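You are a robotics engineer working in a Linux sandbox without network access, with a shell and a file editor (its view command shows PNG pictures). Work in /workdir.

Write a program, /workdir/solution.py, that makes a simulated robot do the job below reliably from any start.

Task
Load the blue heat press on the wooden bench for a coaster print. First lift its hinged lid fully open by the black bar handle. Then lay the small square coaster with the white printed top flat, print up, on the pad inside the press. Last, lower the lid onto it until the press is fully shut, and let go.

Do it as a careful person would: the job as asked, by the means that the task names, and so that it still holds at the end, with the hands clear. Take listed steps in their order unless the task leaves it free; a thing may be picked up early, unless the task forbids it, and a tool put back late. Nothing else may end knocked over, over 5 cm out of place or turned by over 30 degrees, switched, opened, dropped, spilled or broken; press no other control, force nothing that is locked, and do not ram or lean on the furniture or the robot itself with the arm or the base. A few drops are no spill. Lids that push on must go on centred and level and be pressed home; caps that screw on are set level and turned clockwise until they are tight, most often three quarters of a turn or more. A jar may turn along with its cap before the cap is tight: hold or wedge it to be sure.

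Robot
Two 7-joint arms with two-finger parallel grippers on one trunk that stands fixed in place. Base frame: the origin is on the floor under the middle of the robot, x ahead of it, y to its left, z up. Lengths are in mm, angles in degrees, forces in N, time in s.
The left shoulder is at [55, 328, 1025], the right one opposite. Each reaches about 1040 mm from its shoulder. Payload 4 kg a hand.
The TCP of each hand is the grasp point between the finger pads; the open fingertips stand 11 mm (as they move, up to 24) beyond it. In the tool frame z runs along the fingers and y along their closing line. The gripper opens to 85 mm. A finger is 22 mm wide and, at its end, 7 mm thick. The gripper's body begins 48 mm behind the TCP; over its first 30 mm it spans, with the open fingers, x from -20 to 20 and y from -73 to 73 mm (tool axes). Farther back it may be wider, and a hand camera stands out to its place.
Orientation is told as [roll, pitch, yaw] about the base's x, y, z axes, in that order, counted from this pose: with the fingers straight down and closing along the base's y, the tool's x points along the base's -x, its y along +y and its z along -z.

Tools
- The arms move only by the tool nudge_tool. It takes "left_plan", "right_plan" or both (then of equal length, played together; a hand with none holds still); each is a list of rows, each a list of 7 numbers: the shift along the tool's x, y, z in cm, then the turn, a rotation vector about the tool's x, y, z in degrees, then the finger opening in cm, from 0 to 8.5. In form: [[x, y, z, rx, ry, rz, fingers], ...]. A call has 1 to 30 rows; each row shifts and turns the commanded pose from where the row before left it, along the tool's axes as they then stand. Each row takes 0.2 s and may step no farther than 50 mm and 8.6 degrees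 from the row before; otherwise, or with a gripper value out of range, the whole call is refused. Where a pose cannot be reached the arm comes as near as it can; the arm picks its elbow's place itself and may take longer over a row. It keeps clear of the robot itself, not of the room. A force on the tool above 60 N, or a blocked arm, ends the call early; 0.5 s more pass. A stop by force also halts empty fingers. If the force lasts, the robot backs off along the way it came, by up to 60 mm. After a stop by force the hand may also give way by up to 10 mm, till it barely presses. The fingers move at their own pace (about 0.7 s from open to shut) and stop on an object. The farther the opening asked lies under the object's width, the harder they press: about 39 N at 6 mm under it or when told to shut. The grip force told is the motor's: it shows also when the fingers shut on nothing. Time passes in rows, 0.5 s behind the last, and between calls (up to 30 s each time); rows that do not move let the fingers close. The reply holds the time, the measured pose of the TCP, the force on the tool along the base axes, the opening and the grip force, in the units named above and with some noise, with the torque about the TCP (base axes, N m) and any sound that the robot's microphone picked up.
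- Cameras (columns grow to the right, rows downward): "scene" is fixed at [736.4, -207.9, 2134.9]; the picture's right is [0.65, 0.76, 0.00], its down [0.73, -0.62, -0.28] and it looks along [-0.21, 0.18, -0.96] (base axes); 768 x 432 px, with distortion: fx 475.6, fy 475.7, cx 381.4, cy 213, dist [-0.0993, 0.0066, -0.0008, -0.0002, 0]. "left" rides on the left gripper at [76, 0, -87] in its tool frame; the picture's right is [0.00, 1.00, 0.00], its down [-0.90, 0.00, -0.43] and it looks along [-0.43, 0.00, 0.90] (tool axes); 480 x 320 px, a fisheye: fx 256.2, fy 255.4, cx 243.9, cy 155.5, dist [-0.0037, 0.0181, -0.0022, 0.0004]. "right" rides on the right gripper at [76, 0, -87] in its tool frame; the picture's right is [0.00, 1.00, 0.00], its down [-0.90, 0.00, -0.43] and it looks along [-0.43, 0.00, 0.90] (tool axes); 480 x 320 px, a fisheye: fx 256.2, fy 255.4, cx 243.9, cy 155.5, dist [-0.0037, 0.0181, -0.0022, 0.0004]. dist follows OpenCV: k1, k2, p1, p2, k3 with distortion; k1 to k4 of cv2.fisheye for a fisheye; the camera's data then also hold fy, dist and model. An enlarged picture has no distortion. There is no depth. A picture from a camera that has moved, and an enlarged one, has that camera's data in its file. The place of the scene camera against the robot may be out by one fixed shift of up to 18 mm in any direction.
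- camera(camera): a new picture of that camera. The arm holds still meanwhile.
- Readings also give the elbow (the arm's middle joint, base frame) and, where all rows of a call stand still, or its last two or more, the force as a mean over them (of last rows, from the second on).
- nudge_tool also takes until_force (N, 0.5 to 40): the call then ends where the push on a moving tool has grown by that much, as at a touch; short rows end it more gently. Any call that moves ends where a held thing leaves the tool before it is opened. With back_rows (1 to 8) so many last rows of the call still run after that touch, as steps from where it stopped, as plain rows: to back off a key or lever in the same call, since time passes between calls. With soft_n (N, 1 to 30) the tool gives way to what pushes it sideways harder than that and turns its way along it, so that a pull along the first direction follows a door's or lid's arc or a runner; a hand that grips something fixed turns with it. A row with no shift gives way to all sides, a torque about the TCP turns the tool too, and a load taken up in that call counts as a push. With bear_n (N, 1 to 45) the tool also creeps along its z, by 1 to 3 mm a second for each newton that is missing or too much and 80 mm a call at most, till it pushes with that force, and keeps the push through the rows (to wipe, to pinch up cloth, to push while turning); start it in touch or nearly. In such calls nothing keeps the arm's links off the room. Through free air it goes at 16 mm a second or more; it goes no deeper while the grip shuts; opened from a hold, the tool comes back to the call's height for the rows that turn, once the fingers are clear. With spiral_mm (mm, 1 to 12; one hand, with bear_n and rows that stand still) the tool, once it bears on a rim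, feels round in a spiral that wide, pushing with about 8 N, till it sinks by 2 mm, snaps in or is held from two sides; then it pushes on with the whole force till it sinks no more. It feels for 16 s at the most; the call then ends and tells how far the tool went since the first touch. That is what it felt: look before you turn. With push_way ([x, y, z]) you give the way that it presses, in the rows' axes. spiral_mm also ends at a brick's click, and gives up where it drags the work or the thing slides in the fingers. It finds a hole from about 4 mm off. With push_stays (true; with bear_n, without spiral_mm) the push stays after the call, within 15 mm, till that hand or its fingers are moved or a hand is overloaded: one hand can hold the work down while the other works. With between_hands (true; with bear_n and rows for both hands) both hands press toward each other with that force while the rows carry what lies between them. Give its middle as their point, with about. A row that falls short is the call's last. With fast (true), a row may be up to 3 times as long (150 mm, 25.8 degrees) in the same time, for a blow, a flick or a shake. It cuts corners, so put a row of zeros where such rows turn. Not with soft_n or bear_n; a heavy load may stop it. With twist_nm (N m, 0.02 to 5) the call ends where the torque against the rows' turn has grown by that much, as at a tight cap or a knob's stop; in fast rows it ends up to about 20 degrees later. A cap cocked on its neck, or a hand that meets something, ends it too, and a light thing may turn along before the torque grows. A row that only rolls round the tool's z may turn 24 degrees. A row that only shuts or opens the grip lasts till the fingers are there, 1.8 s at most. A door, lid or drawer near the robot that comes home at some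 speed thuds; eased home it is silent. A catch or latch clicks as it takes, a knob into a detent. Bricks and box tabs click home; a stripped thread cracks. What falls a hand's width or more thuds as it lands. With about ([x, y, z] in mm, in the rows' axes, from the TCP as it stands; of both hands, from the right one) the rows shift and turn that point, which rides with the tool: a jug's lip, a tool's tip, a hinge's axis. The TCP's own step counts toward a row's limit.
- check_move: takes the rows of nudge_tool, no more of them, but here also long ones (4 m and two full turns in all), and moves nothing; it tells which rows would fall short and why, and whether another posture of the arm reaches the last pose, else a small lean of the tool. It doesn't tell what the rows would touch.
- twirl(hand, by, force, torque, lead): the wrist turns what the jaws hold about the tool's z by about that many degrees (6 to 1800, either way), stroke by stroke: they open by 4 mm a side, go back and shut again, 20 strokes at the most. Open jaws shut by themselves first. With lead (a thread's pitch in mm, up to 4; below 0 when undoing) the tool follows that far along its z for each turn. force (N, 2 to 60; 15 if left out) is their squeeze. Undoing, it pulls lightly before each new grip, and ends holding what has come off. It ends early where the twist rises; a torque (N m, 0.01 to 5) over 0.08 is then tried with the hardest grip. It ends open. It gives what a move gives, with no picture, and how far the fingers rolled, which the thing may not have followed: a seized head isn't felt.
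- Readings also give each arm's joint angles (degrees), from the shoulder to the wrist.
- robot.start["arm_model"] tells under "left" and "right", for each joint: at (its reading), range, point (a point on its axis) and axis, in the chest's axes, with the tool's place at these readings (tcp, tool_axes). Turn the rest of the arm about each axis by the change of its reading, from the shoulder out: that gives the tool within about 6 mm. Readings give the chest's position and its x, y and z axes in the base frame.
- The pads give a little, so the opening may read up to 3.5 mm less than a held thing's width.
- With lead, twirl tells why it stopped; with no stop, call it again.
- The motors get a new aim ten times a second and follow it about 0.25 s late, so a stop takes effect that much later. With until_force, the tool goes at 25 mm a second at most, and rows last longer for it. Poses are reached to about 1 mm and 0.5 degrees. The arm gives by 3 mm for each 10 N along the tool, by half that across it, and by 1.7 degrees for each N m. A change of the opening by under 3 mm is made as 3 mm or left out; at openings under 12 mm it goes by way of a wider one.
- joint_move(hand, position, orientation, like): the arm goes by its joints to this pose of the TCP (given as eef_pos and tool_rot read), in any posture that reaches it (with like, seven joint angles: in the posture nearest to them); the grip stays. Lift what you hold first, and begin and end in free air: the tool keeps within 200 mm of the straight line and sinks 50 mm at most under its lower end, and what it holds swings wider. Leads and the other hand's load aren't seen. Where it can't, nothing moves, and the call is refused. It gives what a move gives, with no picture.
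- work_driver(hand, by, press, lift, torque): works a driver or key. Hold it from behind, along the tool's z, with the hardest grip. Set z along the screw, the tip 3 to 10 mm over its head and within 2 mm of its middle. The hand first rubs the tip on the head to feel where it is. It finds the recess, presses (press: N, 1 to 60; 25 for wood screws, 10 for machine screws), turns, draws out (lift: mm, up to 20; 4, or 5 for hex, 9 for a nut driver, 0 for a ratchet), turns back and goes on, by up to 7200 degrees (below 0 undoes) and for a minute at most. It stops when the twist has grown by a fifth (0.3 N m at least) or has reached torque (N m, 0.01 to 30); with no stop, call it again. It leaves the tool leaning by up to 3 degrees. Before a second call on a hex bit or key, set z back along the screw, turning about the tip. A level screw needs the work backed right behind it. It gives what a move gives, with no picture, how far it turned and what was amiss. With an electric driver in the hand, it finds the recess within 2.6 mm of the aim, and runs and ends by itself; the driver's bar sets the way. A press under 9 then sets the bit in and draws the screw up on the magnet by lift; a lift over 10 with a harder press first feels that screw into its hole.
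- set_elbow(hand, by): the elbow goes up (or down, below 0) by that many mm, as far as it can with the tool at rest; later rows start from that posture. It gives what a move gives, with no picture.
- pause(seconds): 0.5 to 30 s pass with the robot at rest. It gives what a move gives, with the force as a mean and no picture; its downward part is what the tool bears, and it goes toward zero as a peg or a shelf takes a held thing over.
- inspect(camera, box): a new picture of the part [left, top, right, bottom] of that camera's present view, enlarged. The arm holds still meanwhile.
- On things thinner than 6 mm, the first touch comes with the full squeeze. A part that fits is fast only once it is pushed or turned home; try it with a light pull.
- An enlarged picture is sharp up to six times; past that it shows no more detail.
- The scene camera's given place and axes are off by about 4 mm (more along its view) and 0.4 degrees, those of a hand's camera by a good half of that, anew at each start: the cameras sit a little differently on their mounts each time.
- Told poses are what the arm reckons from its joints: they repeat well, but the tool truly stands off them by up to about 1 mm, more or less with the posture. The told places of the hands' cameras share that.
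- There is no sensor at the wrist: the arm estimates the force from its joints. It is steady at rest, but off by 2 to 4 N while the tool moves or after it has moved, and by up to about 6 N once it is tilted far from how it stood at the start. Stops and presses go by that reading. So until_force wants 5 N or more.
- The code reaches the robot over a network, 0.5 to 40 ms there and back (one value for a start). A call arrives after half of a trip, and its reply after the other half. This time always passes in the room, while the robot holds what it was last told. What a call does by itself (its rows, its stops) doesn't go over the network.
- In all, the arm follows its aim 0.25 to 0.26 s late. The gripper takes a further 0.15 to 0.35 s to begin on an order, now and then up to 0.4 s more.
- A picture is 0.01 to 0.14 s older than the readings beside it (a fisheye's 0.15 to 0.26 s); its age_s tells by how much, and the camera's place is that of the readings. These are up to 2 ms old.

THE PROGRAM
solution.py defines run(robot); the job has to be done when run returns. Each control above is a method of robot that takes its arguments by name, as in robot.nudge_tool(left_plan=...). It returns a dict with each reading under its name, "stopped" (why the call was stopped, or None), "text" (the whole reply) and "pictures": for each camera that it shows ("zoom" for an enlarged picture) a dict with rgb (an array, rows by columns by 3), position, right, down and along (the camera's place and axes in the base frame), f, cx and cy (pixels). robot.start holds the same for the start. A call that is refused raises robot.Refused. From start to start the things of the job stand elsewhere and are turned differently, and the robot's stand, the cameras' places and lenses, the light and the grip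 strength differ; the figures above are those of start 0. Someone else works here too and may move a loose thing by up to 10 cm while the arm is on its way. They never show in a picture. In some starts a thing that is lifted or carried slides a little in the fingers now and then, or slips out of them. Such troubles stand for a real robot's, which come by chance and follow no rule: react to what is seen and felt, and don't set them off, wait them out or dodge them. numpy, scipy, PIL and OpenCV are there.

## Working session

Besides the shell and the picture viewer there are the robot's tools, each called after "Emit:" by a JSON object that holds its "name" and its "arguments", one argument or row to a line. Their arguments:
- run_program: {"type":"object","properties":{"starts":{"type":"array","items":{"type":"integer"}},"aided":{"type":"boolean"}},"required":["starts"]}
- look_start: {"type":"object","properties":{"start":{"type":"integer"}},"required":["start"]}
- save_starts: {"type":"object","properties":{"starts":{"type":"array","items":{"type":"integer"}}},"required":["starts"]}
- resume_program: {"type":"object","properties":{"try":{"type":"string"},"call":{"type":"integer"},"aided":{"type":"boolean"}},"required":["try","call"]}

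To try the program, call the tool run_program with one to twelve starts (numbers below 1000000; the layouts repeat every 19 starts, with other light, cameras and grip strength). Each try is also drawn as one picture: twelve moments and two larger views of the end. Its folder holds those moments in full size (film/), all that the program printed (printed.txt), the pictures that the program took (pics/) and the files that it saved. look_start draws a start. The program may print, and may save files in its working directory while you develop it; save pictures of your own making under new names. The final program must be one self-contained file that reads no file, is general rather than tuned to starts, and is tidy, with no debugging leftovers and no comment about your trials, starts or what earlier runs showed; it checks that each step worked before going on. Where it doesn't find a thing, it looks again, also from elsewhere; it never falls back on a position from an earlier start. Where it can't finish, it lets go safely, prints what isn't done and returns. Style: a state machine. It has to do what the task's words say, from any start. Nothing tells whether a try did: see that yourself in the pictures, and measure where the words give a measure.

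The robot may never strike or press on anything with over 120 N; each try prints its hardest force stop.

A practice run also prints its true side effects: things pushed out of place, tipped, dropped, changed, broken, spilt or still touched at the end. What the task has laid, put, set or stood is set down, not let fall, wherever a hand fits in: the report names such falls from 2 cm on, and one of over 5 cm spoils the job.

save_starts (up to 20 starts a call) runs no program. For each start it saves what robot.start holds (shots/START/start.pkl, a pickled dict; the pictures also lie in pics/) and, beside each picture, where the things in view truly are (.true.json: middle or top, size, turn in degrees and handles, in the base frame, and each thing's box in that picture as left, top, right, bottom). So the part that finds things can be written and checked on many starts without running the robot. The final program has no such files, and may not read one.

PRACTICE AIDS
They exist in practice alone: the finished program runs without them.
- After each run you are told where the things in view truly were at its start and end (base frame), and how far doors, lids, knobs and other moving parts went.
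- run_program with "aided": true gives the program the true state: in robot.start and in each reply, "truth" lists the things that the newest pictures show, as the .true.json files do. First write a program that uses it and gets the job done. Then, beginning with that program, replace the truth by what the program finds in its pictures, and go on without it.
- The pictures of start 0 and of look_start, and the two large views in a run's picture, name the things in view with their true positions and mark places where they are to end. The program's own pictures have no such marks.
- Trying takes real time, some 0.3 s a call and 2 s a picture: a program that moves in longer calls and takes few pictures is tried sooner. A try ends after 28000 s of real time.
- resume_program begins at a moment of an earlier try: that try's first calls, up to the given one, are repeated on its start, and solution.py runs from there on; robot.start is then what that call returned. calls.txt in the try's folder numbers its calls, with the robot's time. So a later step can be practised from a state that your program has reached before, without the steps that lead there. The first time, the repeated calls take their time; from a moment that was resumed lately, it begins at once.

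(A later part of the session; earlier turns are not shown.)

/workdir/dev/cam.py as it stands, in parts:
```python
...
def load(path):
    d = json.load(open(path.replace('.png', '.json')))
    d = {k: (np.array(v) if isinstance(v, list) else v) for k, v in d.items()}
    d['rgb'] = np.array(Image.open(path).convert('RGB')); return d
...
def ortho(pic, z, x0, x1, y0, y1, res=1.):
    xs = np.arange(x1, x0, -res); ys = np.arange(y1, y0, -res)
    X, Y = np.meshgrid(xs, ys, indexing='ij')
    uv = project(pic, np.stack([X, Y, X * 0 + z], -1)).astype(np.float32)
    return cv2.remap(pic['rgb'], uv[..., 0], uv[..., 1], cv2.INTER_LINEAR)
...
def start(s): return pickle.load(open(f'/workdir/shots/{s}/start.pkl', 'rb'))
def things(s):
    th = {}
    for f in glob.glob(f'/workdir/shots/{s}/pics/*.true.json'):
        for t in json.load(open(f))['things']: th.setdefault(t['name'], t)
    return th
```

```bash
cd /workdir; ls; ls dev runs; cat dev/base.py; cat dev/cam.py; cat dev/e8.py
```

```text
dev
pics
runs
shots
solution.py
start0
dev:
base.py
cam.py
e1.py
e2.py
e3.py
e4.py
e5.py
e6.py
e7.py
e8.py
kin.py
mont.py

runs:
002_start4
003_start11
003_start4
004_start11
005_start4
006_start4
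007_start4
008_start4
009_start4
010_start0
010_start10
010_start13
010_start14
010_start2
010_start6
import numpy as np, cv2
from scipy.spatial.transform import Rotation as Rot
DOWN = np.diag([-1.0, 1.0, -1.0])
UP = np.array([0, 0, 1.0])
def unit(v):
    v = np.asarray(v, float); return v / np.linalg.norm(v)
def rpy_to_axes(rpy): return Rot.from_euler('xyz', rpy, degrees=True).as_matrix() @ DOWN
def axes_to_rpy(R): return Rot.from_matrix(R @ DOWN.T).as_euler('xyz', degrees=True)
def frame(z, x):
    z = unit(z); x = np.asarray(x, float); x = unit(x - z * (x @ z))
    return np.column_stack([x, np.cross(z, x), z])
class Arm:
    def __init__(s, robot, side):
        s.robot, s.side = robot, side
        s.last = robot.start; s.grip = min(85., robot.start[side + '_gripper_width']); s.cp, s.cR = s.p, s.R
    @property
    def p(s): return np.array(s.last[s.side + '_eef_pos'], float)
    @property
    def R(s): return rpy_to_axes(s.last[s.side + '_tool_rot'])
    @property
    def f(s): return np.array(s.last[s.side + '_force'], float)
    def show(s, tag=''):
        l = s.last; k = s.side
        print(tag, k, 'err', (s.p - s.cp).round(1), 't', l['t'], l[k + '_eef_pos'], l[k + '_tool_rot'], 'F', l[k + '_force'], 'M', l[k + '_moment'], 'w', l[k + '_gripper_width'], l[k + '_grasp_force'], 'q', l[k + '_joint angles'], 'stop', l['stopped'])
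    def rows(s, poses, step=30., turn=6.):
        p, R = s.cp, s.cR; out = []
        for P, Q in poses:
            P = np.asarray(P, float)
            rv = Rot.from_matrix(R.T @ Q).as_rotvec(degrees=True)
            n = max(1, int(np.ceil(max(np.linalg.norm(P - p) / step, np.linalg.norm(rv) / turn))))
            d = (P - p) / n; dR = Rot.from_rotvec(rv / n, degrees=True).as_matrix()
            for i in range(n):
                out.append([float(v) for v in (*(R.T @ d / 10), *(rv / n), s.grip / 10)]); R = R @ dR
            p = P
        return out
    def send(s, rows, **kw):
        for i in range(0, len(rows), 30):
            s.last = s.robot.nudge_tool(**{s.side + '_plan': rows[i:i + 30]}, **kw)
            for r in rows[i:i + 30]:
                s.cp = s.cp + s.cR @ np.array(r[:3]) * 10; s.cR = s.cR @ Rot.from_rotvec(r[3:6], degrees=True).as_matrix()
            if s.last['stopped']:
                s.cp, s.cR = s.p, s.R; break
        return s.last
    def go(s, p, R=None, step=30., turn=6., **kw):
        return s.send(s.rows([(p, s.cR if R is None else R)], step, turn), **kw)
    def fingers(s, w):
        s.grip = w; return s.send([[0, 0, 0, 0, 0, 0, w / 10]])
    def jmove(s, p, R, like=None):
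        kw = {} if like is None else {'like': [float(a) for a in like]}
        s.last = s.robot.joint_move(hand=s.side, position=[float(a) for a in p], orientation=[float(a) for a in axes_to_rpy(R)], **kw)
        s.cp, s.cR = np.array(p, float), R
        return s.last
def truth(r, name):
    t = r['truth']
    if isinstance(t, dict): t = t.get('things', t)
    for x in t:
        if x['name'] == name: return x
def pitched(yaw, pitch):
    y, p = np.radians([yaw, pitch]); return np.array([np.cos(y) * np.cos(p), np.sin(y) * np.cos(p), -np.sin(p)])
import numpy as np, cv2, json, pickle, glob
from PIL import Image
def load(path):
    d = json.load(open(path.replace('.png', '.json')))
    d = {k: (np.array(v) if isinstance(v, list) else v) for k, v in d.items()}
    d['rgb'] = np.array(Image.open(path).convert('RGB')); return d
def project(pic, P):
    P = np.asarray(P, float); d = P - pic['position']
    x, y, z = d @ pic['right'], d @ pic['down'], d @ pic['along']
    model = pic.get('model')
    if model == 'fisheye':
        r = np.hypot(x, y) + 1e-9; t = np.arctan2(r, z); k = pic['dist']
        s = t * (1 + k[0] * t**2 + k[1] * t**4 + k[2] * t**6 + k[3] * t**8) / r
        u, v = x * s, y * s
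    else:
        z = np.maximum(z, 1e-6); u, v = x / z, y / z
        if model:
            k1, k2, p1, p2, k3 = pic['dist']; r2 = np.minimum(u * u + v * v, 2.0); s = 1 + k1 * r2 + k2 * r2**2 + k3 * r2**3
            u, v = u * s + 2 * p1 * u * v + p2 * (r2 + 2 * u * u), v * s + p1 * (r2 + 2 * v * v) + 2 * p2 * u * v
    return np.stack([pic['cx'] + pic['f'] * u, pic['cy'] + pic.get('fy', pic['f']) * v], -1)
def ortho(pic, z, x0, x1, y0, y1, res=1.):
    xs = np.arange(x1, x0, -res); ys = np.arange(y1, y0, -res)
    X, Y = np.meshgrid(xs, ys, indexing='ij')
    uv = project(pic, np.stack([X, Y, X * 0 + z], -1)).astype(np.float32)
    return cv2.remap(pic['rgb'], uv[..., 0], uv[..., 1], cv2.INTER_LINEAR)
def ray(pic, uv):
    from scipy.optimize import least_squares
    f = lambda a: project(pic, pic['position'] + 100 * (pic['along'] + a[0] * pic['right'] + a[1] * pic['down'])) - uv
    a = least_squares(f, [0, 0]).x; d = pic['along'] + a[0] * pic['right'] + a[1] * pic['down']; return d / np.linalg.norm(d)
def tri(obs):
    A = np.zeros((3, 3)); b = np.zeros(3)
    for pic, uv in obs:
        d = ray(pic, uv); M = np.eye(3) - np.outer(d, d); A += M; b += M @ pic['position']
    P = np.linalg.solve(A, b); return P, [np.round(project(p, P) - uv, 1) for p, uv in obs]
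def hit(pic, uv, axis, val):
    d = ray(pic, uv); return pic['position'] + d * (val - pic['position'][axis]) / d[axis]
def start(s): return pickle.load(open(f'/workdir/shots/{s}/start.pkl', 'rb'))
def things(s):
    th = {}
    for f in glob.glob(f'/workdir/shots/{s}/pics/*.true.json'):
        for t in json.load(open(f))['things']: th.setdefault(t['name'], t)
    return th
def run(robot):
    L, Rr = Arm(robot, 'left'), Arm(robot, 'right')
    lid = truth(robot.start, 'heat press lid'); h = np.array(lid['handles'][0]); pv = np.array(lid['pivot'])
    edge = pv[0] - 470; py = pv[1]
    P = np.array(truth(robot.start, 'wood coaster')['centre'])
    Rr.go([Rr.p[0], Rr.p[1], 1220])
    V = frame(pitched(0, 55), UP)
    Rr.send(Rr.rows([([400, -330, 1250], frame(pitched(0, 65), [0, -1, 0])), ([h[0] - 80, py, 1280], V)], 45, 8)); Rr.show('view')
    robot.camera(camera='right')
    z = pitched(0, 32); n = np.cross(z, [0, 1, 0]); 
    def rolled(r): return frame(z, np.array([0, 1, 0]) * np.cos(np.radians(r)) + n * np.sin(np.radians(r)))
    R = rolled(50); h[1] -= 40
    Rr.go(h - 90 * z, R, 40, 8); Rr.show('pre'); robot.camera(camera='right')
    Rr.go(h, R, step=15); Rr.fingers(63)
    def at(a): return pv + Rot.from_euler('y', a, degrees=True).apply(h - pv)
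    Rr.send(Rr.rows([(at(b), R) for b in np.linspace(0, 61, 30)[1:]])); Rr.show('lifted')
    Rr.fingers(76); Rr.go(Rr.cp - 90 * z, R); Rr.show('clear'); robot.camera(camera='right')
    Rr.go([pv[0] - 420, py - 40, 1400]); Rr.show('back')
    Rr.grip = 85
    Rr.go([pv[0] - 440, py + 20, 1250], V); Rr.show('watch'); robot.camera(camera='right')
    robot.camera(camera='scene')
    L.go([P[0] + 20, P[1], 1100], DOWN); L.show('over'); robot.camera(camera='left')
    L.go([edge + 120, 280, 1100], DOWN); L.show('edge'); robot.camera(camera='left')
```

```bash
cd /workdir; cat dev/kin.py; cat dev/mont.py; for f in dev/e5.py dev/e6.py dev/e7.py; do echo "#### $f"; cat $f; done
```

```text
import numpy as np
from scipy.spatial.transform import Rotation as Rot
from scipy.optimize import least_squares
from cam import start
from base import *
M = start(0)['arm_model']; CH = np.array([0, 0, 1024.8])
def fk(side, q, full=False):
    m = M[side]; R = np.eye(3); t = np.zeros(3); pts = []
    for a, p, ax, v in zip(m['at'], m['point'], m['axis'], q):
        p = np.array(p); pts.append(R @ p + t + CH)
        Ri = Rot.from_rotvec(unit(ax) * np.radians(v - a)).as_matrix()
        t = t + R @ (p - Ri @ p); R = R @ Ri
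    P = R @ np.array(m['tcp']) + t + CH; Q = R @ np.array(m['tool_axes']).T
    return (P, Q, pts) if full else (P, Q)
def ik(side, P, Q, q0, w=0.02):
    lo, hi = np.array(M[side]['range']).T
    def f(q):
        p, R = fk(side, q)
        return np.r_[p - P, 5 * Rot.from_matrix(R.T @ Q).as_rotvec(degrees=True), w * (q - q0)]
    s = least_squares(f, np.clip(q0, lo + 1, hi - 1), bounds=(lo, hi), max_nfev=60)
    return s.x, np.linalg.norm(s.fun[:6])
def all_ik(side, P, Q, n=30, seed=0):
    rng = np.random.default_rng(seed); lo, hi = np.array(M[side]['range']).T; out = []
    for i in range(n):
        q, e = ik(side, np.array(P, float), Q, rng.uniform(lo, hi), 0.002)
        if e < 1: out.append((min((q - lo).min(), (hi - q).min()), q, fk(side, q, True)[2][3]))
    return sorted(out, key=lambda a: -a[0])
def pitched(yaw, pitch):
    y, p = np.radians([yaw, pitch]); return np.array([np.cos(y) * np.cos(p), np.sin(y) * np.cos(p), -np.sin(p)])
import sys
from PIL import Image
# usage: mont.py out cols height files...
out, cols, h = sys.argv[1], int(sys.argv[2]), int(sys.argv[3])
ims = [Image.open(f).convert('RGB') for f in sys.argv[4:]]
ims = [i.resize((int(i.width * h / i.height), h), Image.LANCZOS) for i in ims]
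rows = [ims[i:i + cols] for i in range(0, len(ims), cols)]
W = max(sum(i.width for i in r) for r in rows)
M = Image.new('RGB', (W, h * len(rows)))
for y, r in enumerate(rows):
    x = 0
    for i in r: M.paste(i, (x, y * h)); x += i.width
M.save(out)
#### dev/e5.py
def run(robot):
    L, Rr = Arm(robot, 'left'), Arm(robot, 'right')
    pv = np.array([820., -250, 1050]); edge = 350; py = -250
    def coaster(cam='left'):
        c = truth(robot.camera(camera=cam), 'wood coaster'); print('   coaster', c and {k: c[k] for k in ('centre', 'yaw', 'tilt')}); return c
    c = coaster('scene'); P = np.array(c['centre'])
    L.jmove([450, 300, 1130], DOWN, [-30, 20, -30, 90, 0, 75, -150]); L.show('home')
    L.grip = 40
    L.go([P[0], P[1], 1100], DOWN); L.show('over'); coaster()
    L.go([P[0], P[1], 945], DOWN); L.show('low'); coaster()
    L.go([P[0], P[1], 915], DOWN, step=2, until_force=6); L.show('touch')
    zc = L.cp[2] - 3
    L.go([P[0], P[1], zc]); L.show('press')
    turn = ((-58 + 15 - c['yaw']) + 45) % 90 - 45
    R1 = Rot.from_euler('z', turn, degrees=True).as_matrix() @ DOWN
    L.go([edge + 100, 280, zc], R1, step=10, turn=3); L.show('drag'); coaster()
    L.go([edge + 15, 280, zc], R1, step=8, turn=3); L.show('drag'); coaster()
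    L.go(L.cp + [0, 0, 10], step=5); L.go(L.cp + [0, 0, 120], DOWN); L.show('up'); c = coaster(); P = np.array(c['centre'])
    zt = pitched(-58, 0); G = frame(zt, np.cross(zt, UP))
    g = np.array([P[0], P[1], 902.5]) - (28 + 22) * zt + 20 * G[:, 0]; print(g)
    L.grip = 30
    L.send(L.rows([(g - 70 * zt + [0, 0, 200], G)], 30, 8)); L.show('turned')
    L.go(g - 70 * zt, G); L.show('pre'); coaster()
    L.go(g, G, step=10, until_force=8); L.show('in'); coaster()
    L.fingers(0); L.show('shut'); coaster()
    L.go(L.cp + [0, 0, 20], step=10); L.show('lift'); coaster('scene')
#### dev/e6.py
def run(robot):
    L, Rr = Arm(robot, 'left'), Arm(robot, 'right')
    pv = np.array([820., -250, 1050]); edge = 350; py = -250
    def coaster(cam='right'):
        c = truth(robot.camera(camera=cam), 'wood coaster'); print('   coaster', c and {k: c[k] for k in ('centre', 'yaw', 'tilt')}); return c
    L.grip = 0
    c = coaster(); off = L.R.T @ (np.array(c['centre']) - L.p); print(off)
    zt = pitched(-90, 0); G = frame(zt, np.cross(zt, UP))
    def tcp(P, R): return np.array(P) - R @ off
    L.go(L.cp + [10, 30, 60]); L.show('a')
    L.go(L.cp + [50, 0, 120]); L.show('a2')
    L.go(tcp([590, 0, 1100], G), G); L.show('b'); coaster()
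    L.go(tcp([590, 0, 1030], G), G); L.show('c'); coaster()
    L.go(tcp([590, py + 160 - 18, 1005], G), G); L.show('d'); coaster()
    L.go(tcp([590, py + 160 - 18, 995], G), G, step=3); L.show('e'); coaster()
    L.fingers(22); L.show('open'); coaster()
    L.go(L.cp - 60 * zt, step=15); L.show('out'); c = coaster(); P = np.array(c['centre'])
    zt = pitched(-90, 45); H = frame(zt, UP)
    L.grip = 45
    L.go(L.cp + [0, 0, 80]); L.go(P + [0, 60, 90], H, turn=8); L.show('rolled'); coaster('left')
    tip = 21 * zt - 11 * H[:, 0]
    L.go(P + [0, -10, 15] - tip); L.show('low')
    L.go(P + [0, -10, -8] - tip, step=2, until_force=6); L.show('touch'); print(L.p + tip)
    L.go(L.cp - [0, 0, 2.5]); L.show('press')
    L.go(L.cp + [0, -70, 0], step=8); L.show('drag'); coaster()
    L.go(L.cp + [0, -70, 0], step=8); L.show('drag'); coaster()
    L.go(L.cp + [0, 0, 10], step=5); L.go(L.cp + [0, 150, 50]); L.show('away'); coaster('left')
    L.go(L.cp + [0, 0, 900]); print(L.last['text']); L.go(L.cp + [0, 0, -10]); L.show('x')
#### dev/e7.py
def run(robot):
    L, Rr = Arm(robot, 'left'), Arm(robot, 'right')
    pv = np.array([820., -250, 1050]); edge = 350; py = -250
    def coaster(cam='right'):
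        c = truth(robot.camera(camera=cam), 'wood coaster'); print('   coaster', c and {k: c[k] for k in ('centre', 'yaw', 'tilt')}); return c
    c = coaster(); P = np.array(c['centre'])
    zt = pitched(-50, 58); H = frame(zt, np.cross(zt, UP))
    L.grip = 0
    L.go(L.cp + [0, 0, 100]); L.jmove(P + [-20, 60, 110], H, [-10, 50, -30, 80, -40, 70, -110]); L.show('turned'); coaster('left')
    tip = 24 * zt + 7 * H[:, 1]; print(tip)
    L.go(P + [0, -20, 15] - tip); L.show('low')
    L.go(P + [0, -20, -8] - tip, step=2, until_force=6); L.show('touch'); print(L.p + tip)
    L.go(L.cp - [0, 0, 2.5]); L.show('press')
    L.go(L.cp + [0, -70, 0], step=8); L.show('drag'); coaster()
    L.go(L.cp + [0, -70, 0], step=8); L.show('drag'); coaster()
    L.go(L.cp + [0, 0, 10], step=5); L.go(L.cp + [-80, 150, 70]); L.show('away'); coaster('left'); coaster()
    L.go([450, 250, 1150]); L.show('park')
    h = pv + [-320, -40, 65]
    z = pitched(0, 32); n = np.cross(z, [0, 1, 0]); 
    def rolled(r): return frame(z, np.array([0, 1, 0]) * np.cos(np.radians(r)) + n * np.sin(np.radians(r)))
    R = rolled(50)
    def at(a): return pv + Rot.from_euler('y', a, degrees=True).apply(h - pv)
    Rr.grip = 78
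    Rr.go([pv[0] - 400, py - 40, 1420], R); Rr.go(at(60) - 90 * z); robot.camera(camera='right'); Rr.go(at(60), step=15); Rr.fingers(63); Rr.show('in')
    prev = 60
    for a in (40, 8, 4, 3, 2, 1, 0, -1, -2):
        Rr.send(Rr.rows([(at(b), R) for b in np.linspace(prev, a, 2 + (prev - a) // 2)[1:]])); Rr.show(a); prev = a
        r = robot.camera(camera='right'); print('   lid', truth(r, 'heat press lid')['now'], at(a).round(1), Rr.last['text'].split('\n')[-1][:80])
    Rr.go(at(0.5), R); Rr.fingers(80); Rr.go(Rr.p - 90 * z, R); Rr.show('clear'); robot.camera(camera='right')
```

```bash
cd /workdir; ls runs/010_start0/pics; for s in 0 10 13; do ls runs/010_start$s/pics/*.png | tr '\n' ' '; echo; done; python3 dev/mont.py /tmp/m0.png 4 320 $(ls runs/010_start0/pics/*.png | tail -n +4) ; cat shots/0/pics/*scene*.true.json | head -120
```

```text
000_left.json
000_left.png
000_right.json
000_right.png
000_scene.json
000_scene.png
004_right.json
004_right.png
006_right.json
006_right.png
014_right.json
014_right.png
018_right.json
018_right.png
019_scene.json
019_scene.png
021_left.json
021_left.png
023_left.json
023_left.png
runs/010_start0/pics/000_left.png runs/010_start0/pics/000_right.png runs/010_start0/pics/000_scene.png runs/010_start0/pics/004_right.png runs/010_start0/pics/006_right.png runs/010_start0/pics/014_right.png runs/010_start0/pics/018_right.png runs/010_start0/pics/019_scene.png runs/010_start0/pics/021_left.png runs/010_start0/pics/023_left.png 
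runs/010_start10/pics/000_left.png runs/010_start10/pics/000_right.png runs/010_start10/pics/000_scene.png runs/010_start10/pics/004_right.png runs/010_start10/pics/006_right.png runs/010_start10/pics/014_right.png runs/010_start10/pics/018_right.png runs/010_start10/pics/019_scene.png runs/010_start10/pics/021_left.png runs/010_start10/pics/023_left.png 
runs/010_start13/pics/000_left.png runs/010_start13/pics/000_right.png runs/010_start13/pics/000_scene.png runs/010_start13/pics/004_right.png runs/010_start13/pics/006_right.png runs/010_start13/pics/013_right.png runs/010_start13/pics/017_right.png runs/010_start13/pics/018_scene.png runs/010_start13/pics/020_left.png runs/010_start13/pics/022_left.png 
{"time_s": 0.0, "things": [{"name": "heat press lid", "centre": [712.0, -200.0, 1024.0], "handles": [[600.0, -200.0, 1115.0]], "moves": "turns", "axis": [0.0, 1.0, 0.0], "pivot": [920.0, -200.0, 1050.0], "now": -0.0, "shut_open": [0.0, 60.0], "box": [281, 244, 470, 435]}, {"name": "wood coaster", "centre": [541.0, 315.0, 902.0], "size": [100.0, 100.0, 5.0], "yaw": 160.0, "tilt": 0, "foot_top_z": [900.0, 905.0], "box": [453, 146, 500, 189]}, {"name": "steel tumbler", "centre": [560.0, 450.0, 965.0], "size": [72.0, 72.0, 130.0], "yaw": 0.0, "tilt": 0, "foot_top_z": [900.0, 1030.0], "box": [502, 110, 542, 155]}, {"name": "heat press power switch", "centre": [503.0, -80.0, 948.0], "handles": [[498.0, -80.0, 946.0]], "moves": "turns", "axis": [0.0, 1.0, 0.0], "pivot": [520.0, -80.0, 954.0], "now": -20.0, "shut_open": [-20.0, 20.0], "box": [354, 238, 362, 247]}, {"name": "heat press", "centre": [750.0, -200.0, 975.0], "size": [360.0, 460.0, 150.0], "yaw": -90.0, "tilt": 0, "foot_top_z": [900.0, 1050.0], "box": [271, 234, 502, 451]}]}
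```

View /tmp/m0.png

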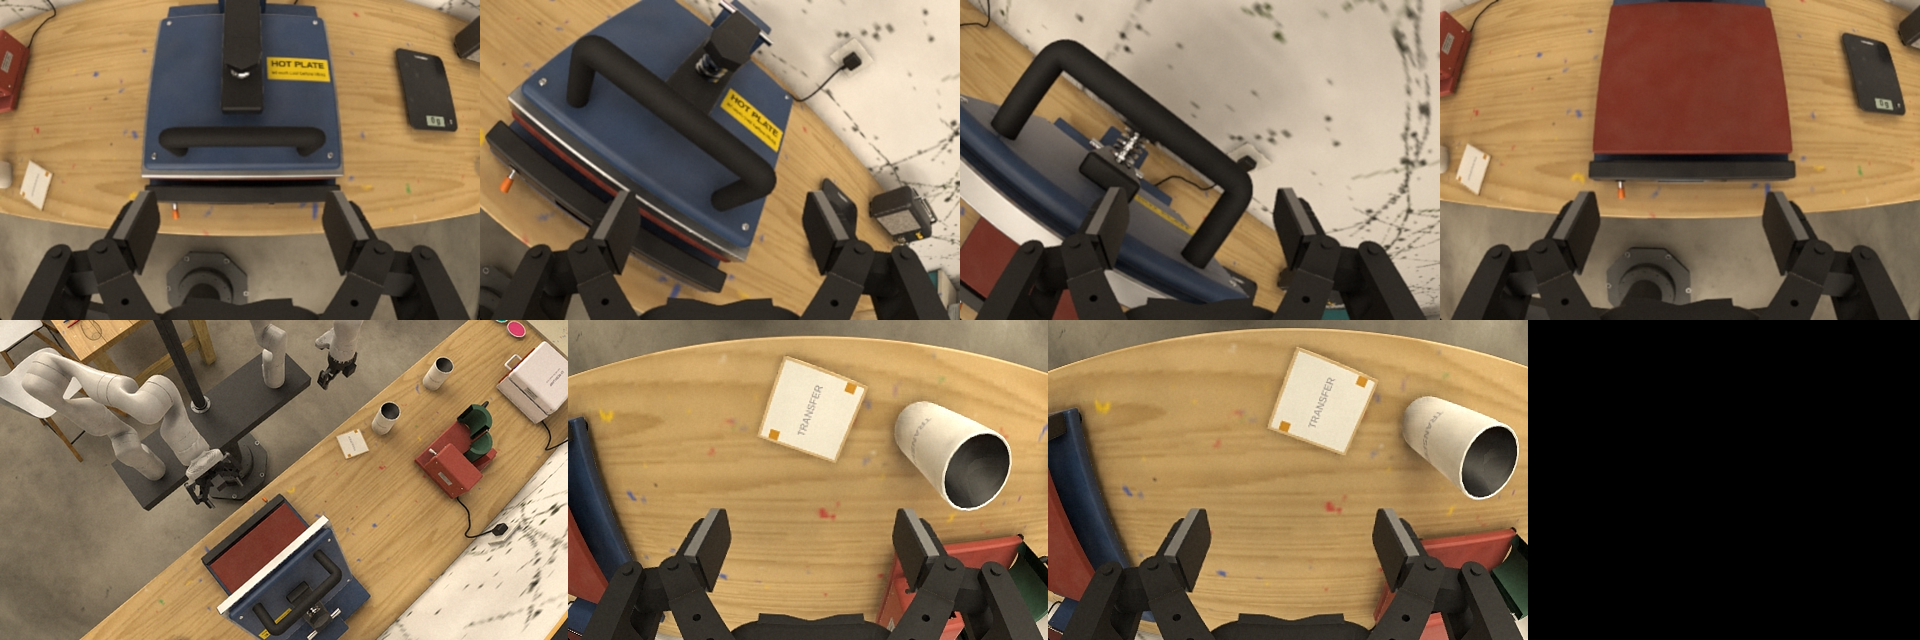

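```bash
cd /workdir; F=""; for s in 2 6 10 13 14; do a=($(ls runs/010_start$s/pics/*.png | tail -n +4)); F="$F ${a[0]} ${a[2]} ${a[3]} ${a[5]} ${a[6]}"; done; python3 dev/mont.py /tmp/m1.png 5 260 $F
```

```text
(no output)
```

View /tmp/m1.png

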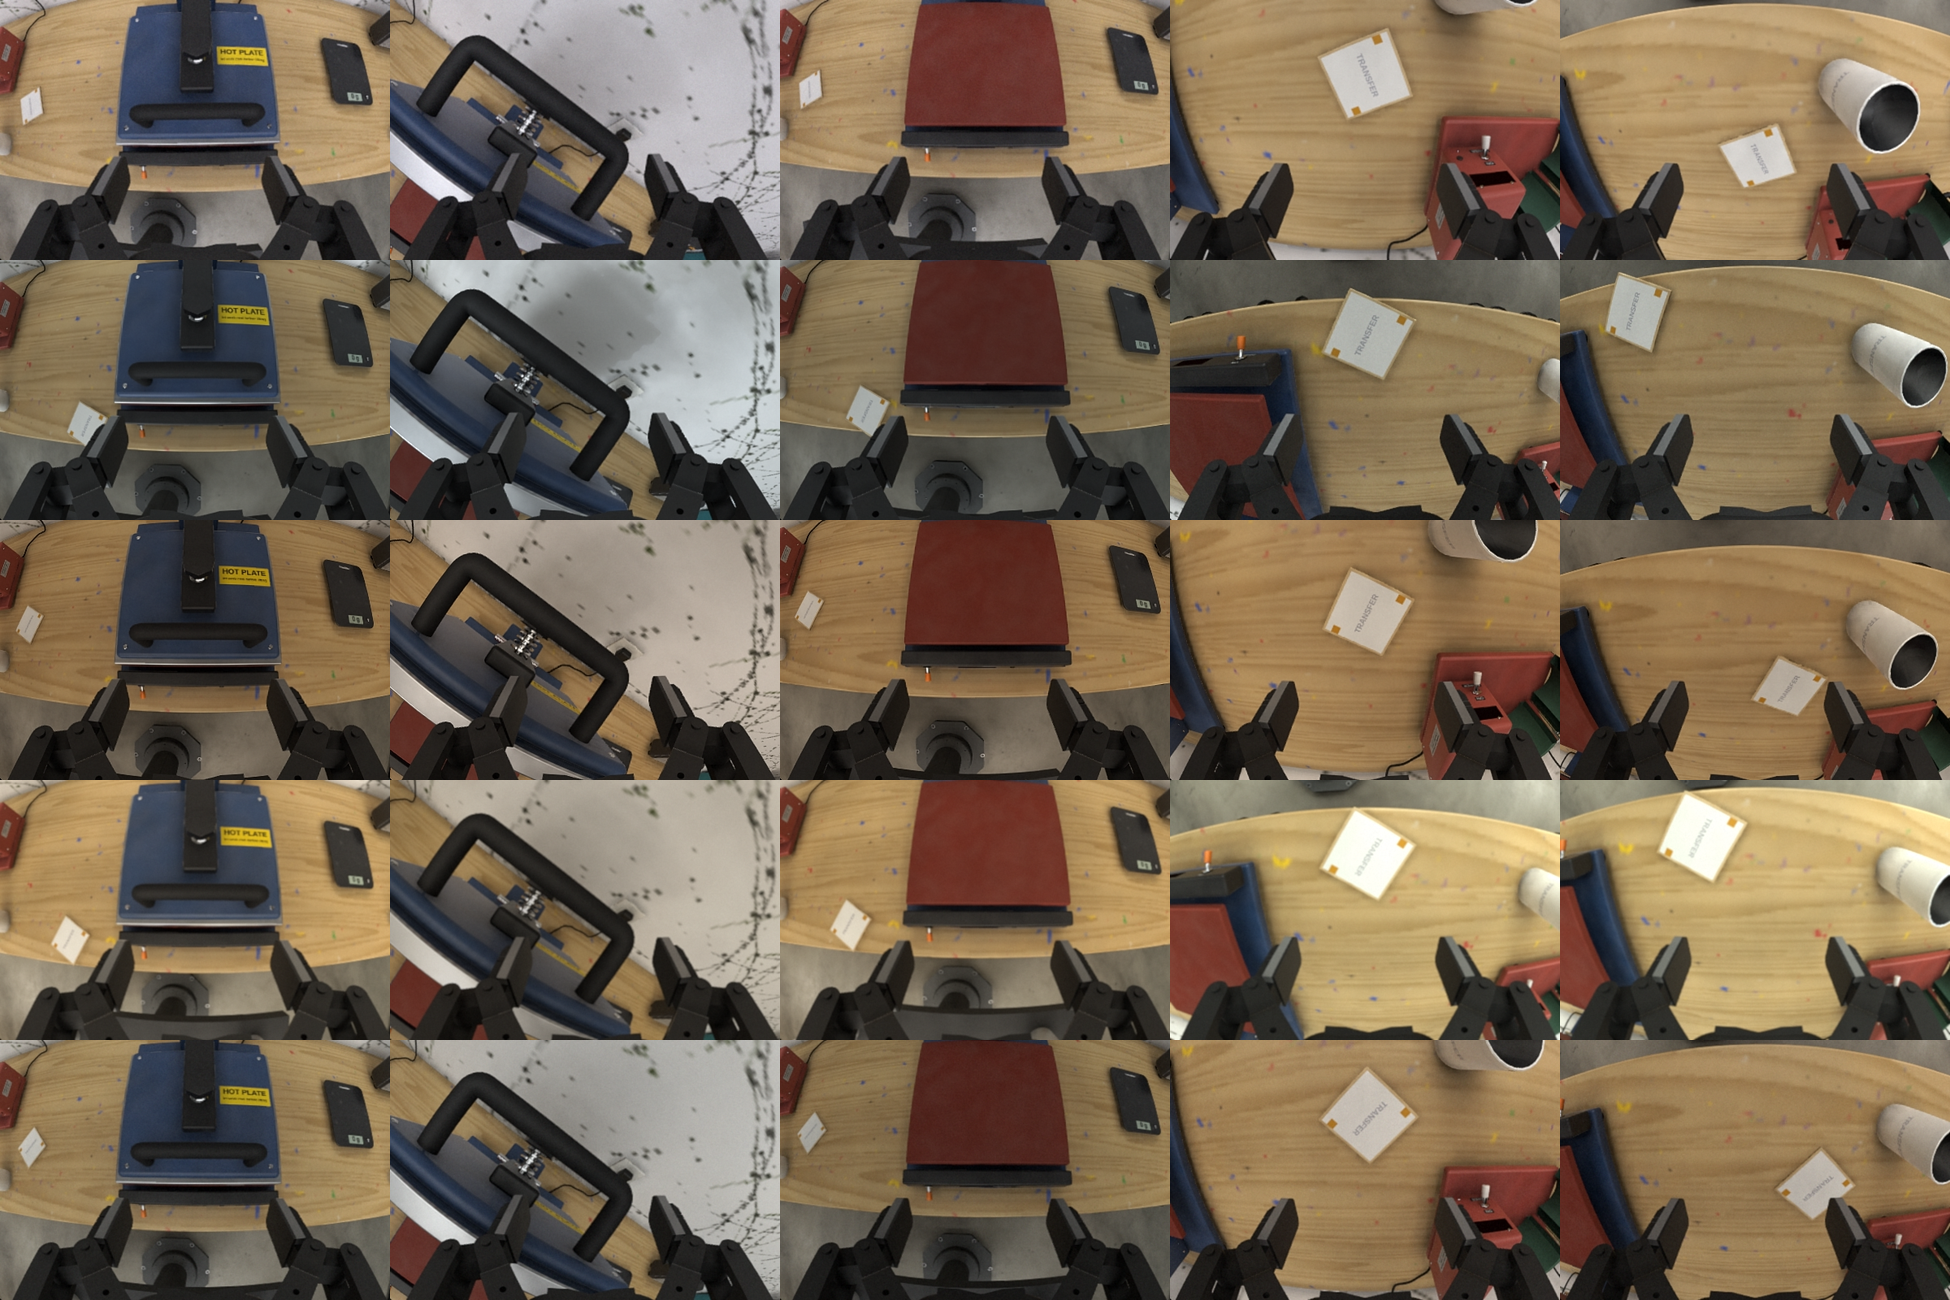

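```bash
cd /workdir; cat > /tmp/a.py <<'E'
import sys; sys.path.insert(0,'dev')
from cam import *
ims=[]
for s in range(19):
    st=start(s); th=things(s)
    c=th['wood coaster']; pv=th['heat press lid']['pivot']
    o=ortho(st['pictures']['scene'],905,250,1100,-550,750,3.)
    ims.append(o)
    print(s, pv[0]-170, pv[1], 'coaster rel edge', c['centre'][0]-(pv[0]-470), c['centre'][1], 'rel py', c['centre'][1]-pv[1], c['yaw'], [k for k in th if k not in ('wood coaster','heat press lid','heat press','heat press power switch')], st['left_eef_pos'], st['right_eef_pos'])
ims.append(ims[0]*0)
M=np.vstack([np.hstack(ims[i:i+4]) for i in range(0,20,4)])
Image.fromarray(M).save('/tmp/o.png'); print(M.shape)
E
python3 /tmp/a.py
```

```text
0 750.0 -200.0 coaster rel edge 91.0 315.0 rel py 515.0 160.0 ['steel tumbler'] [373.0, 336.2, 1130.1] [374.0, -335.3, 1129.1]
1 700.0 -200.0 coaster rel edge 234.0 240.0 rel py 440.0 -172.0 ['steel tumbler', 'tumbler press power switch'] [373.5, 335.3, 1129.4] [373.7, -335.4, 1129.5]
2 700.0 -250.0 coaster rel edge 237.0 282.0 rel py 532.0 22.0 ['steel tumbler', 'tumbler press power switch'] [373.2, 336.2, 1129.5] [373.9, -335.3, 1129.3]
3 700.0 -250.0 coaster rel edge 195.0 55.0 rel py 305.0 -95.0 ['steel tumbler', 'tumbler press power switch'] [373.5, 335.7, 1129.3] [373.9, -335.0, 1129.4]
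4 650.0 -250.0 coaster rel edge 137.0 34.0 rel py 284.0 81.0 ['steel tumbler', 'tumbler press power switch', 'tumbler press'] [373.6, 334.6, 1129.2] [374.0, -335.5, 1129.5]
5 650.0 -200.0 coaster rel edge 102.0 250.0 rel py 450.0 -65.0 ['steel tumbler', 'tumbler press power switch'] [373.0, 335.4, 1129.1] [373.7, -335.2, 1129.2]
6 750.0 -200.0 coaster rel edge 57.0 88.0 rel py 288.0 155.0 ['steel tumbler'] [373.7, 335.8, 1129.6] [373.4, -335.1, 1129.3]
7 700.0 -200.0 coaster rel edge 198.0 71.0 rel py 271.0 -61.0 ['steel tumbler', 'tumbler press power switch'] [373.8, 335.7, 1129.5] [373.5, -335.2, 1129.6]
8 700.0 -200.0 coaster rel edge 174.0 291.0 rel py 491.0 -20.0 ['steel tumbler', 'tumbler press power switch'] [373.5, 335.8, 1129.4] [374.0, -335.1, 1129.4]
9 700.0 -200.0 coaster rel edge 65.0 94.0 rel py 294.0 15.0 ['steel tumbler', 'tumbler press power switch'] [373.3, 335.5, 1129.4] [373.5, -335.6, 1129.3]
10 750.0 -200.0 coaster rel edge 234.0 334.0 rel py 534.0 154.0 ['steel tumbler'] [373.4, 335.8, 1129.5] [373.4, -335.5, 1129.3]
11 750.0 -150.0 coaster rel edge 124.0 382.0 rel py 532.0 105.0 ['steel tumbler'] [373.3, 335.4, 1129.3] [373.8, -335.3, 1129.3]
12 700.0 -200.0 coaster rel edge 214.0 243.0 rel py 443.0 -109.0 ['steel tumbler', 'tumbler press power switch'] [373.7, 334.7, 1129.0] [374.1, -334.9, 1129.8]
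13 650.0 -150.0 coaster rel edge 72.0 198.0 rel py 348.0 -31.0 ['steel tumbler', 'tumbler press power switch'] [373.9, 335.5, 1129.9] [373.4, -335.7, 1129.4]
14 700.0 -150.0 coaster rel edge 220.0 376.0 rel py 526.0 -44.0 ['steel tumbler', 'tumbler press power switch'] [373.4, 336.3, 1129.8] [373.7, -336.0, 1129.4]
15 750.0 -250.0 coaster rel edge 56.0 228.0 rel py 478.0 24.0 ['steel tumbler', 'tumbler press power switch'] [373.6, 335.8, 1129.4] [373.7, -335.5, 1129.3]
16 750.0 -250.0 coaster rel edge 161.0 240.0 rel py 490.0 0.0 ['steel tumbler', 'tumbler press power switch'] [373.6, 335.1, 1130.4] [373.9, -335.1, 1129.5]
17 650.0 -200.0 coaster rel edge 47.0 302.0 rel py 502.0 12.0 ['steel tumbler', 'tumbler press power switch'] [373.3, 335.2, 1129.5] [373.6, -335.3, 1129.3]
18 750.0 -200.0 coaster rel edge 52.0 297.0 rel py 497.0 168.0 ['steel tumbler'] [373.6, 335.9, 1129.7] [373.8, -334.8, 1129.3]
(1420, 1736, 3)
```

View /tmp/o.png

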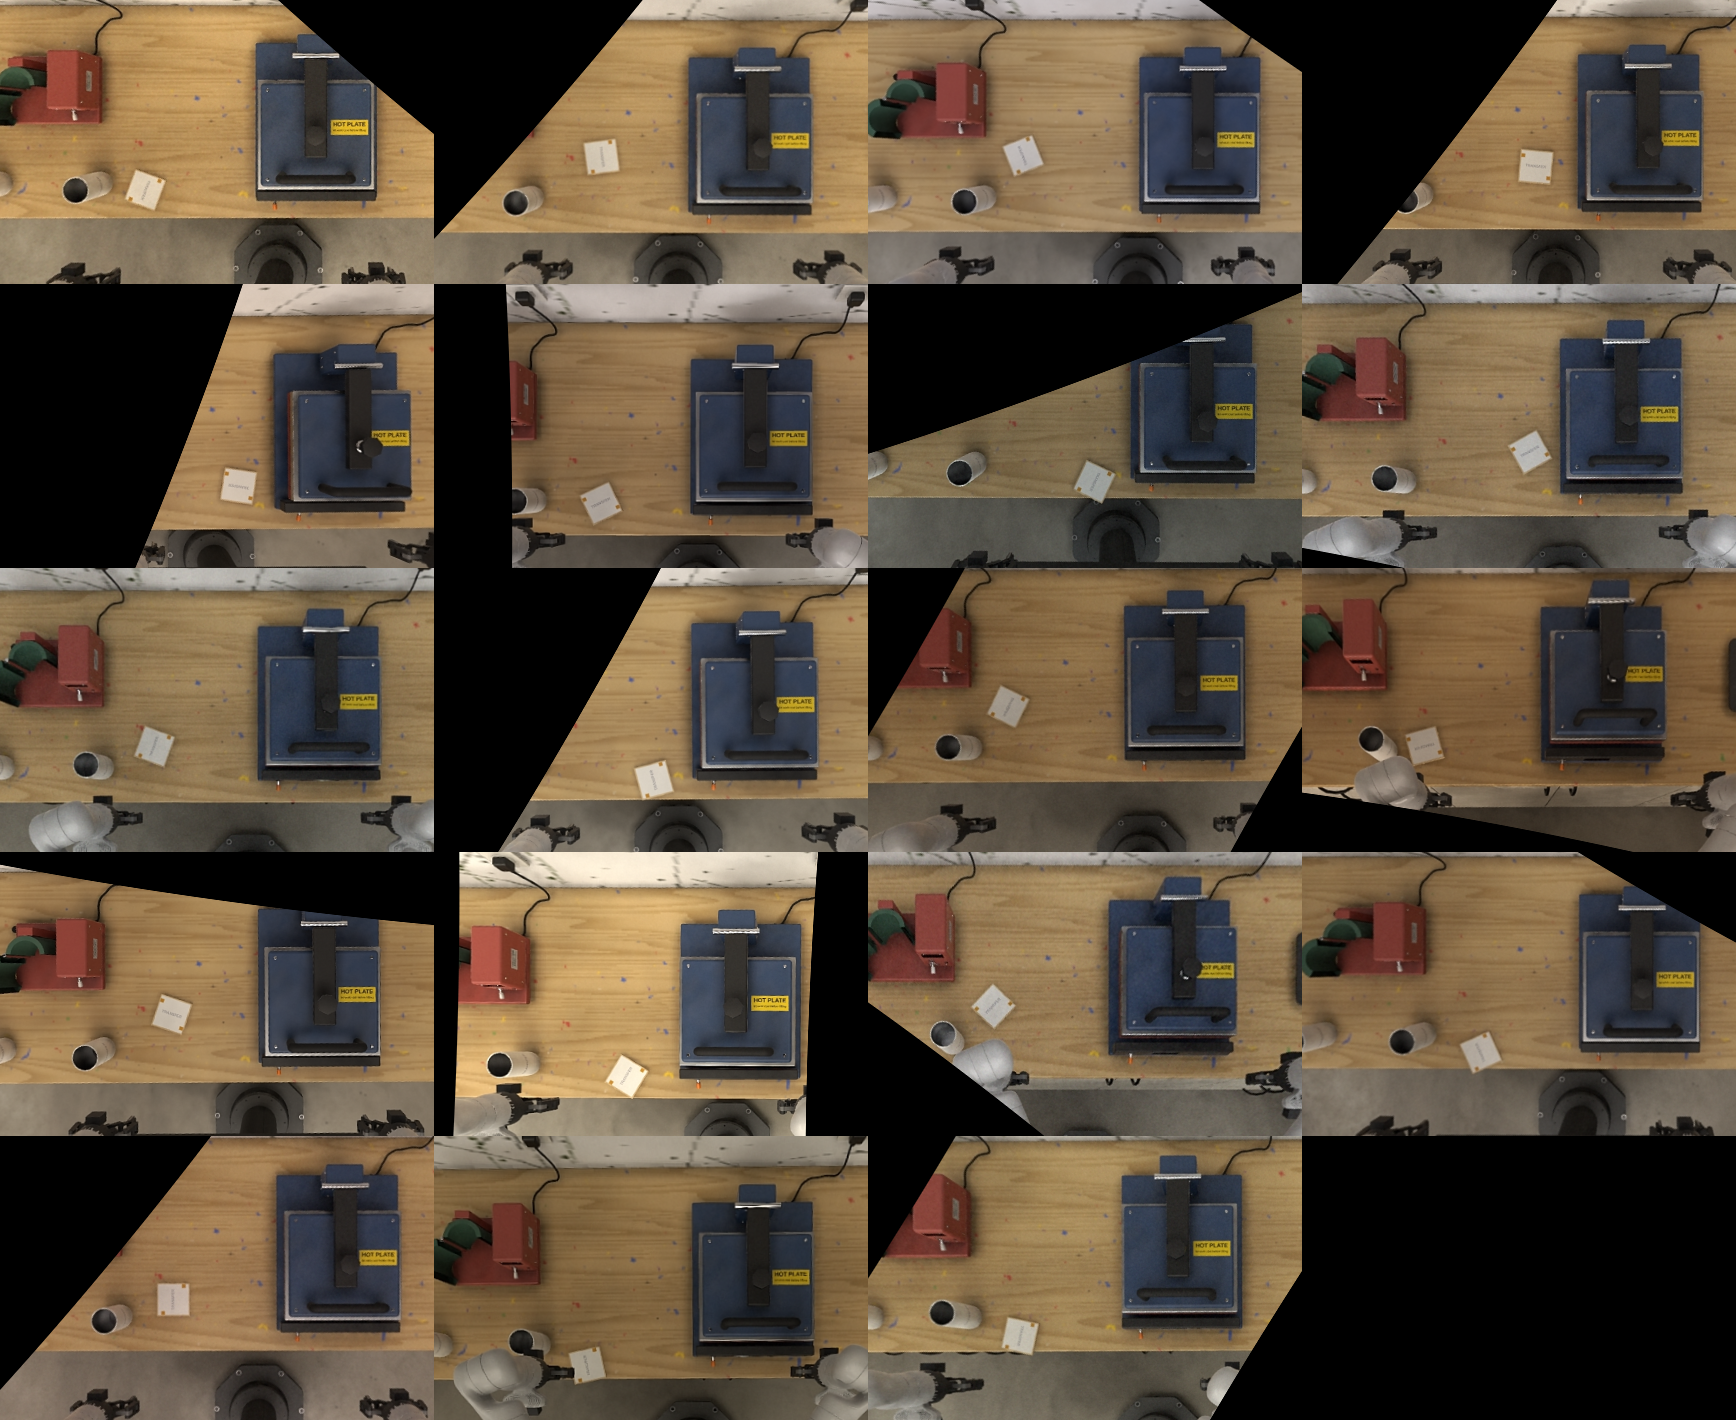

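```bash
cd /workdir; cat > /tmp/a.py <<'E'
import sys; sys.path.insert(0,'dev')
from cam import *
A=[];B=[]
for s in (0,2,6,10,13,14):
    th=things(s); pv=th['heat press lid']['pivot']; px,py=pv[0]-170,pv[1]
    f=sorted(glob.glob(f'runs/010_start{s}/pics/*_right.png'))
    A.append(ortho(load(f[1]),1037,px-260,px+160,py-210,py+210,.5))
    B.append(ortho(load(f[4]),992,px-260,px+160,py-210,py+210,.5))
    if s==0: print({k:v for k,v in load(f[1]).items() if k!='rgb'})
def grid(im):
    im=np.ascontiguousarray(im)
    for x in range(-250,160,50):
        r=int((160-x)*2); cv2.line(im,(0,r),(12,r),(0,255,0),1); cv2.putText(im,str(x),(14,r+4),0,.4,(0,255,0))
    for y in range(-200,210,50):
        c=int((210-y)*2); cv2.line(im,(c,0),(c,12),(0,255,0),1); cv2.putText(im,str(y),(c-10,24),0,.4,(0,255,0))
    return im
Image.fromarray(np.hstack([grid(np.mean(A,0).astype(np.uint8)),grid(np.mean(B,0).astype(np.uint8))])).save('/tmp/o.png')
E
python3 /tmp/a.py
```

```text
{'position': array([ 531.5, -198.8, 1393.8]), 'right': array([-0.0021, -1.    ,  0.0034]), 'down': array([-0.9862,  0.0015, -0.1657]), 'along': array([ 0.1657, -0.0038, -0.9862]), 'f': 256.2, 'cx': 243.9, 'cy': 155.5, 'fy': 255.4, 'dist': array([-0.0037,  0.0181, -0.0022,  0.0004]), 'model': 'fisheye', 'age_s': 0.222}
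```

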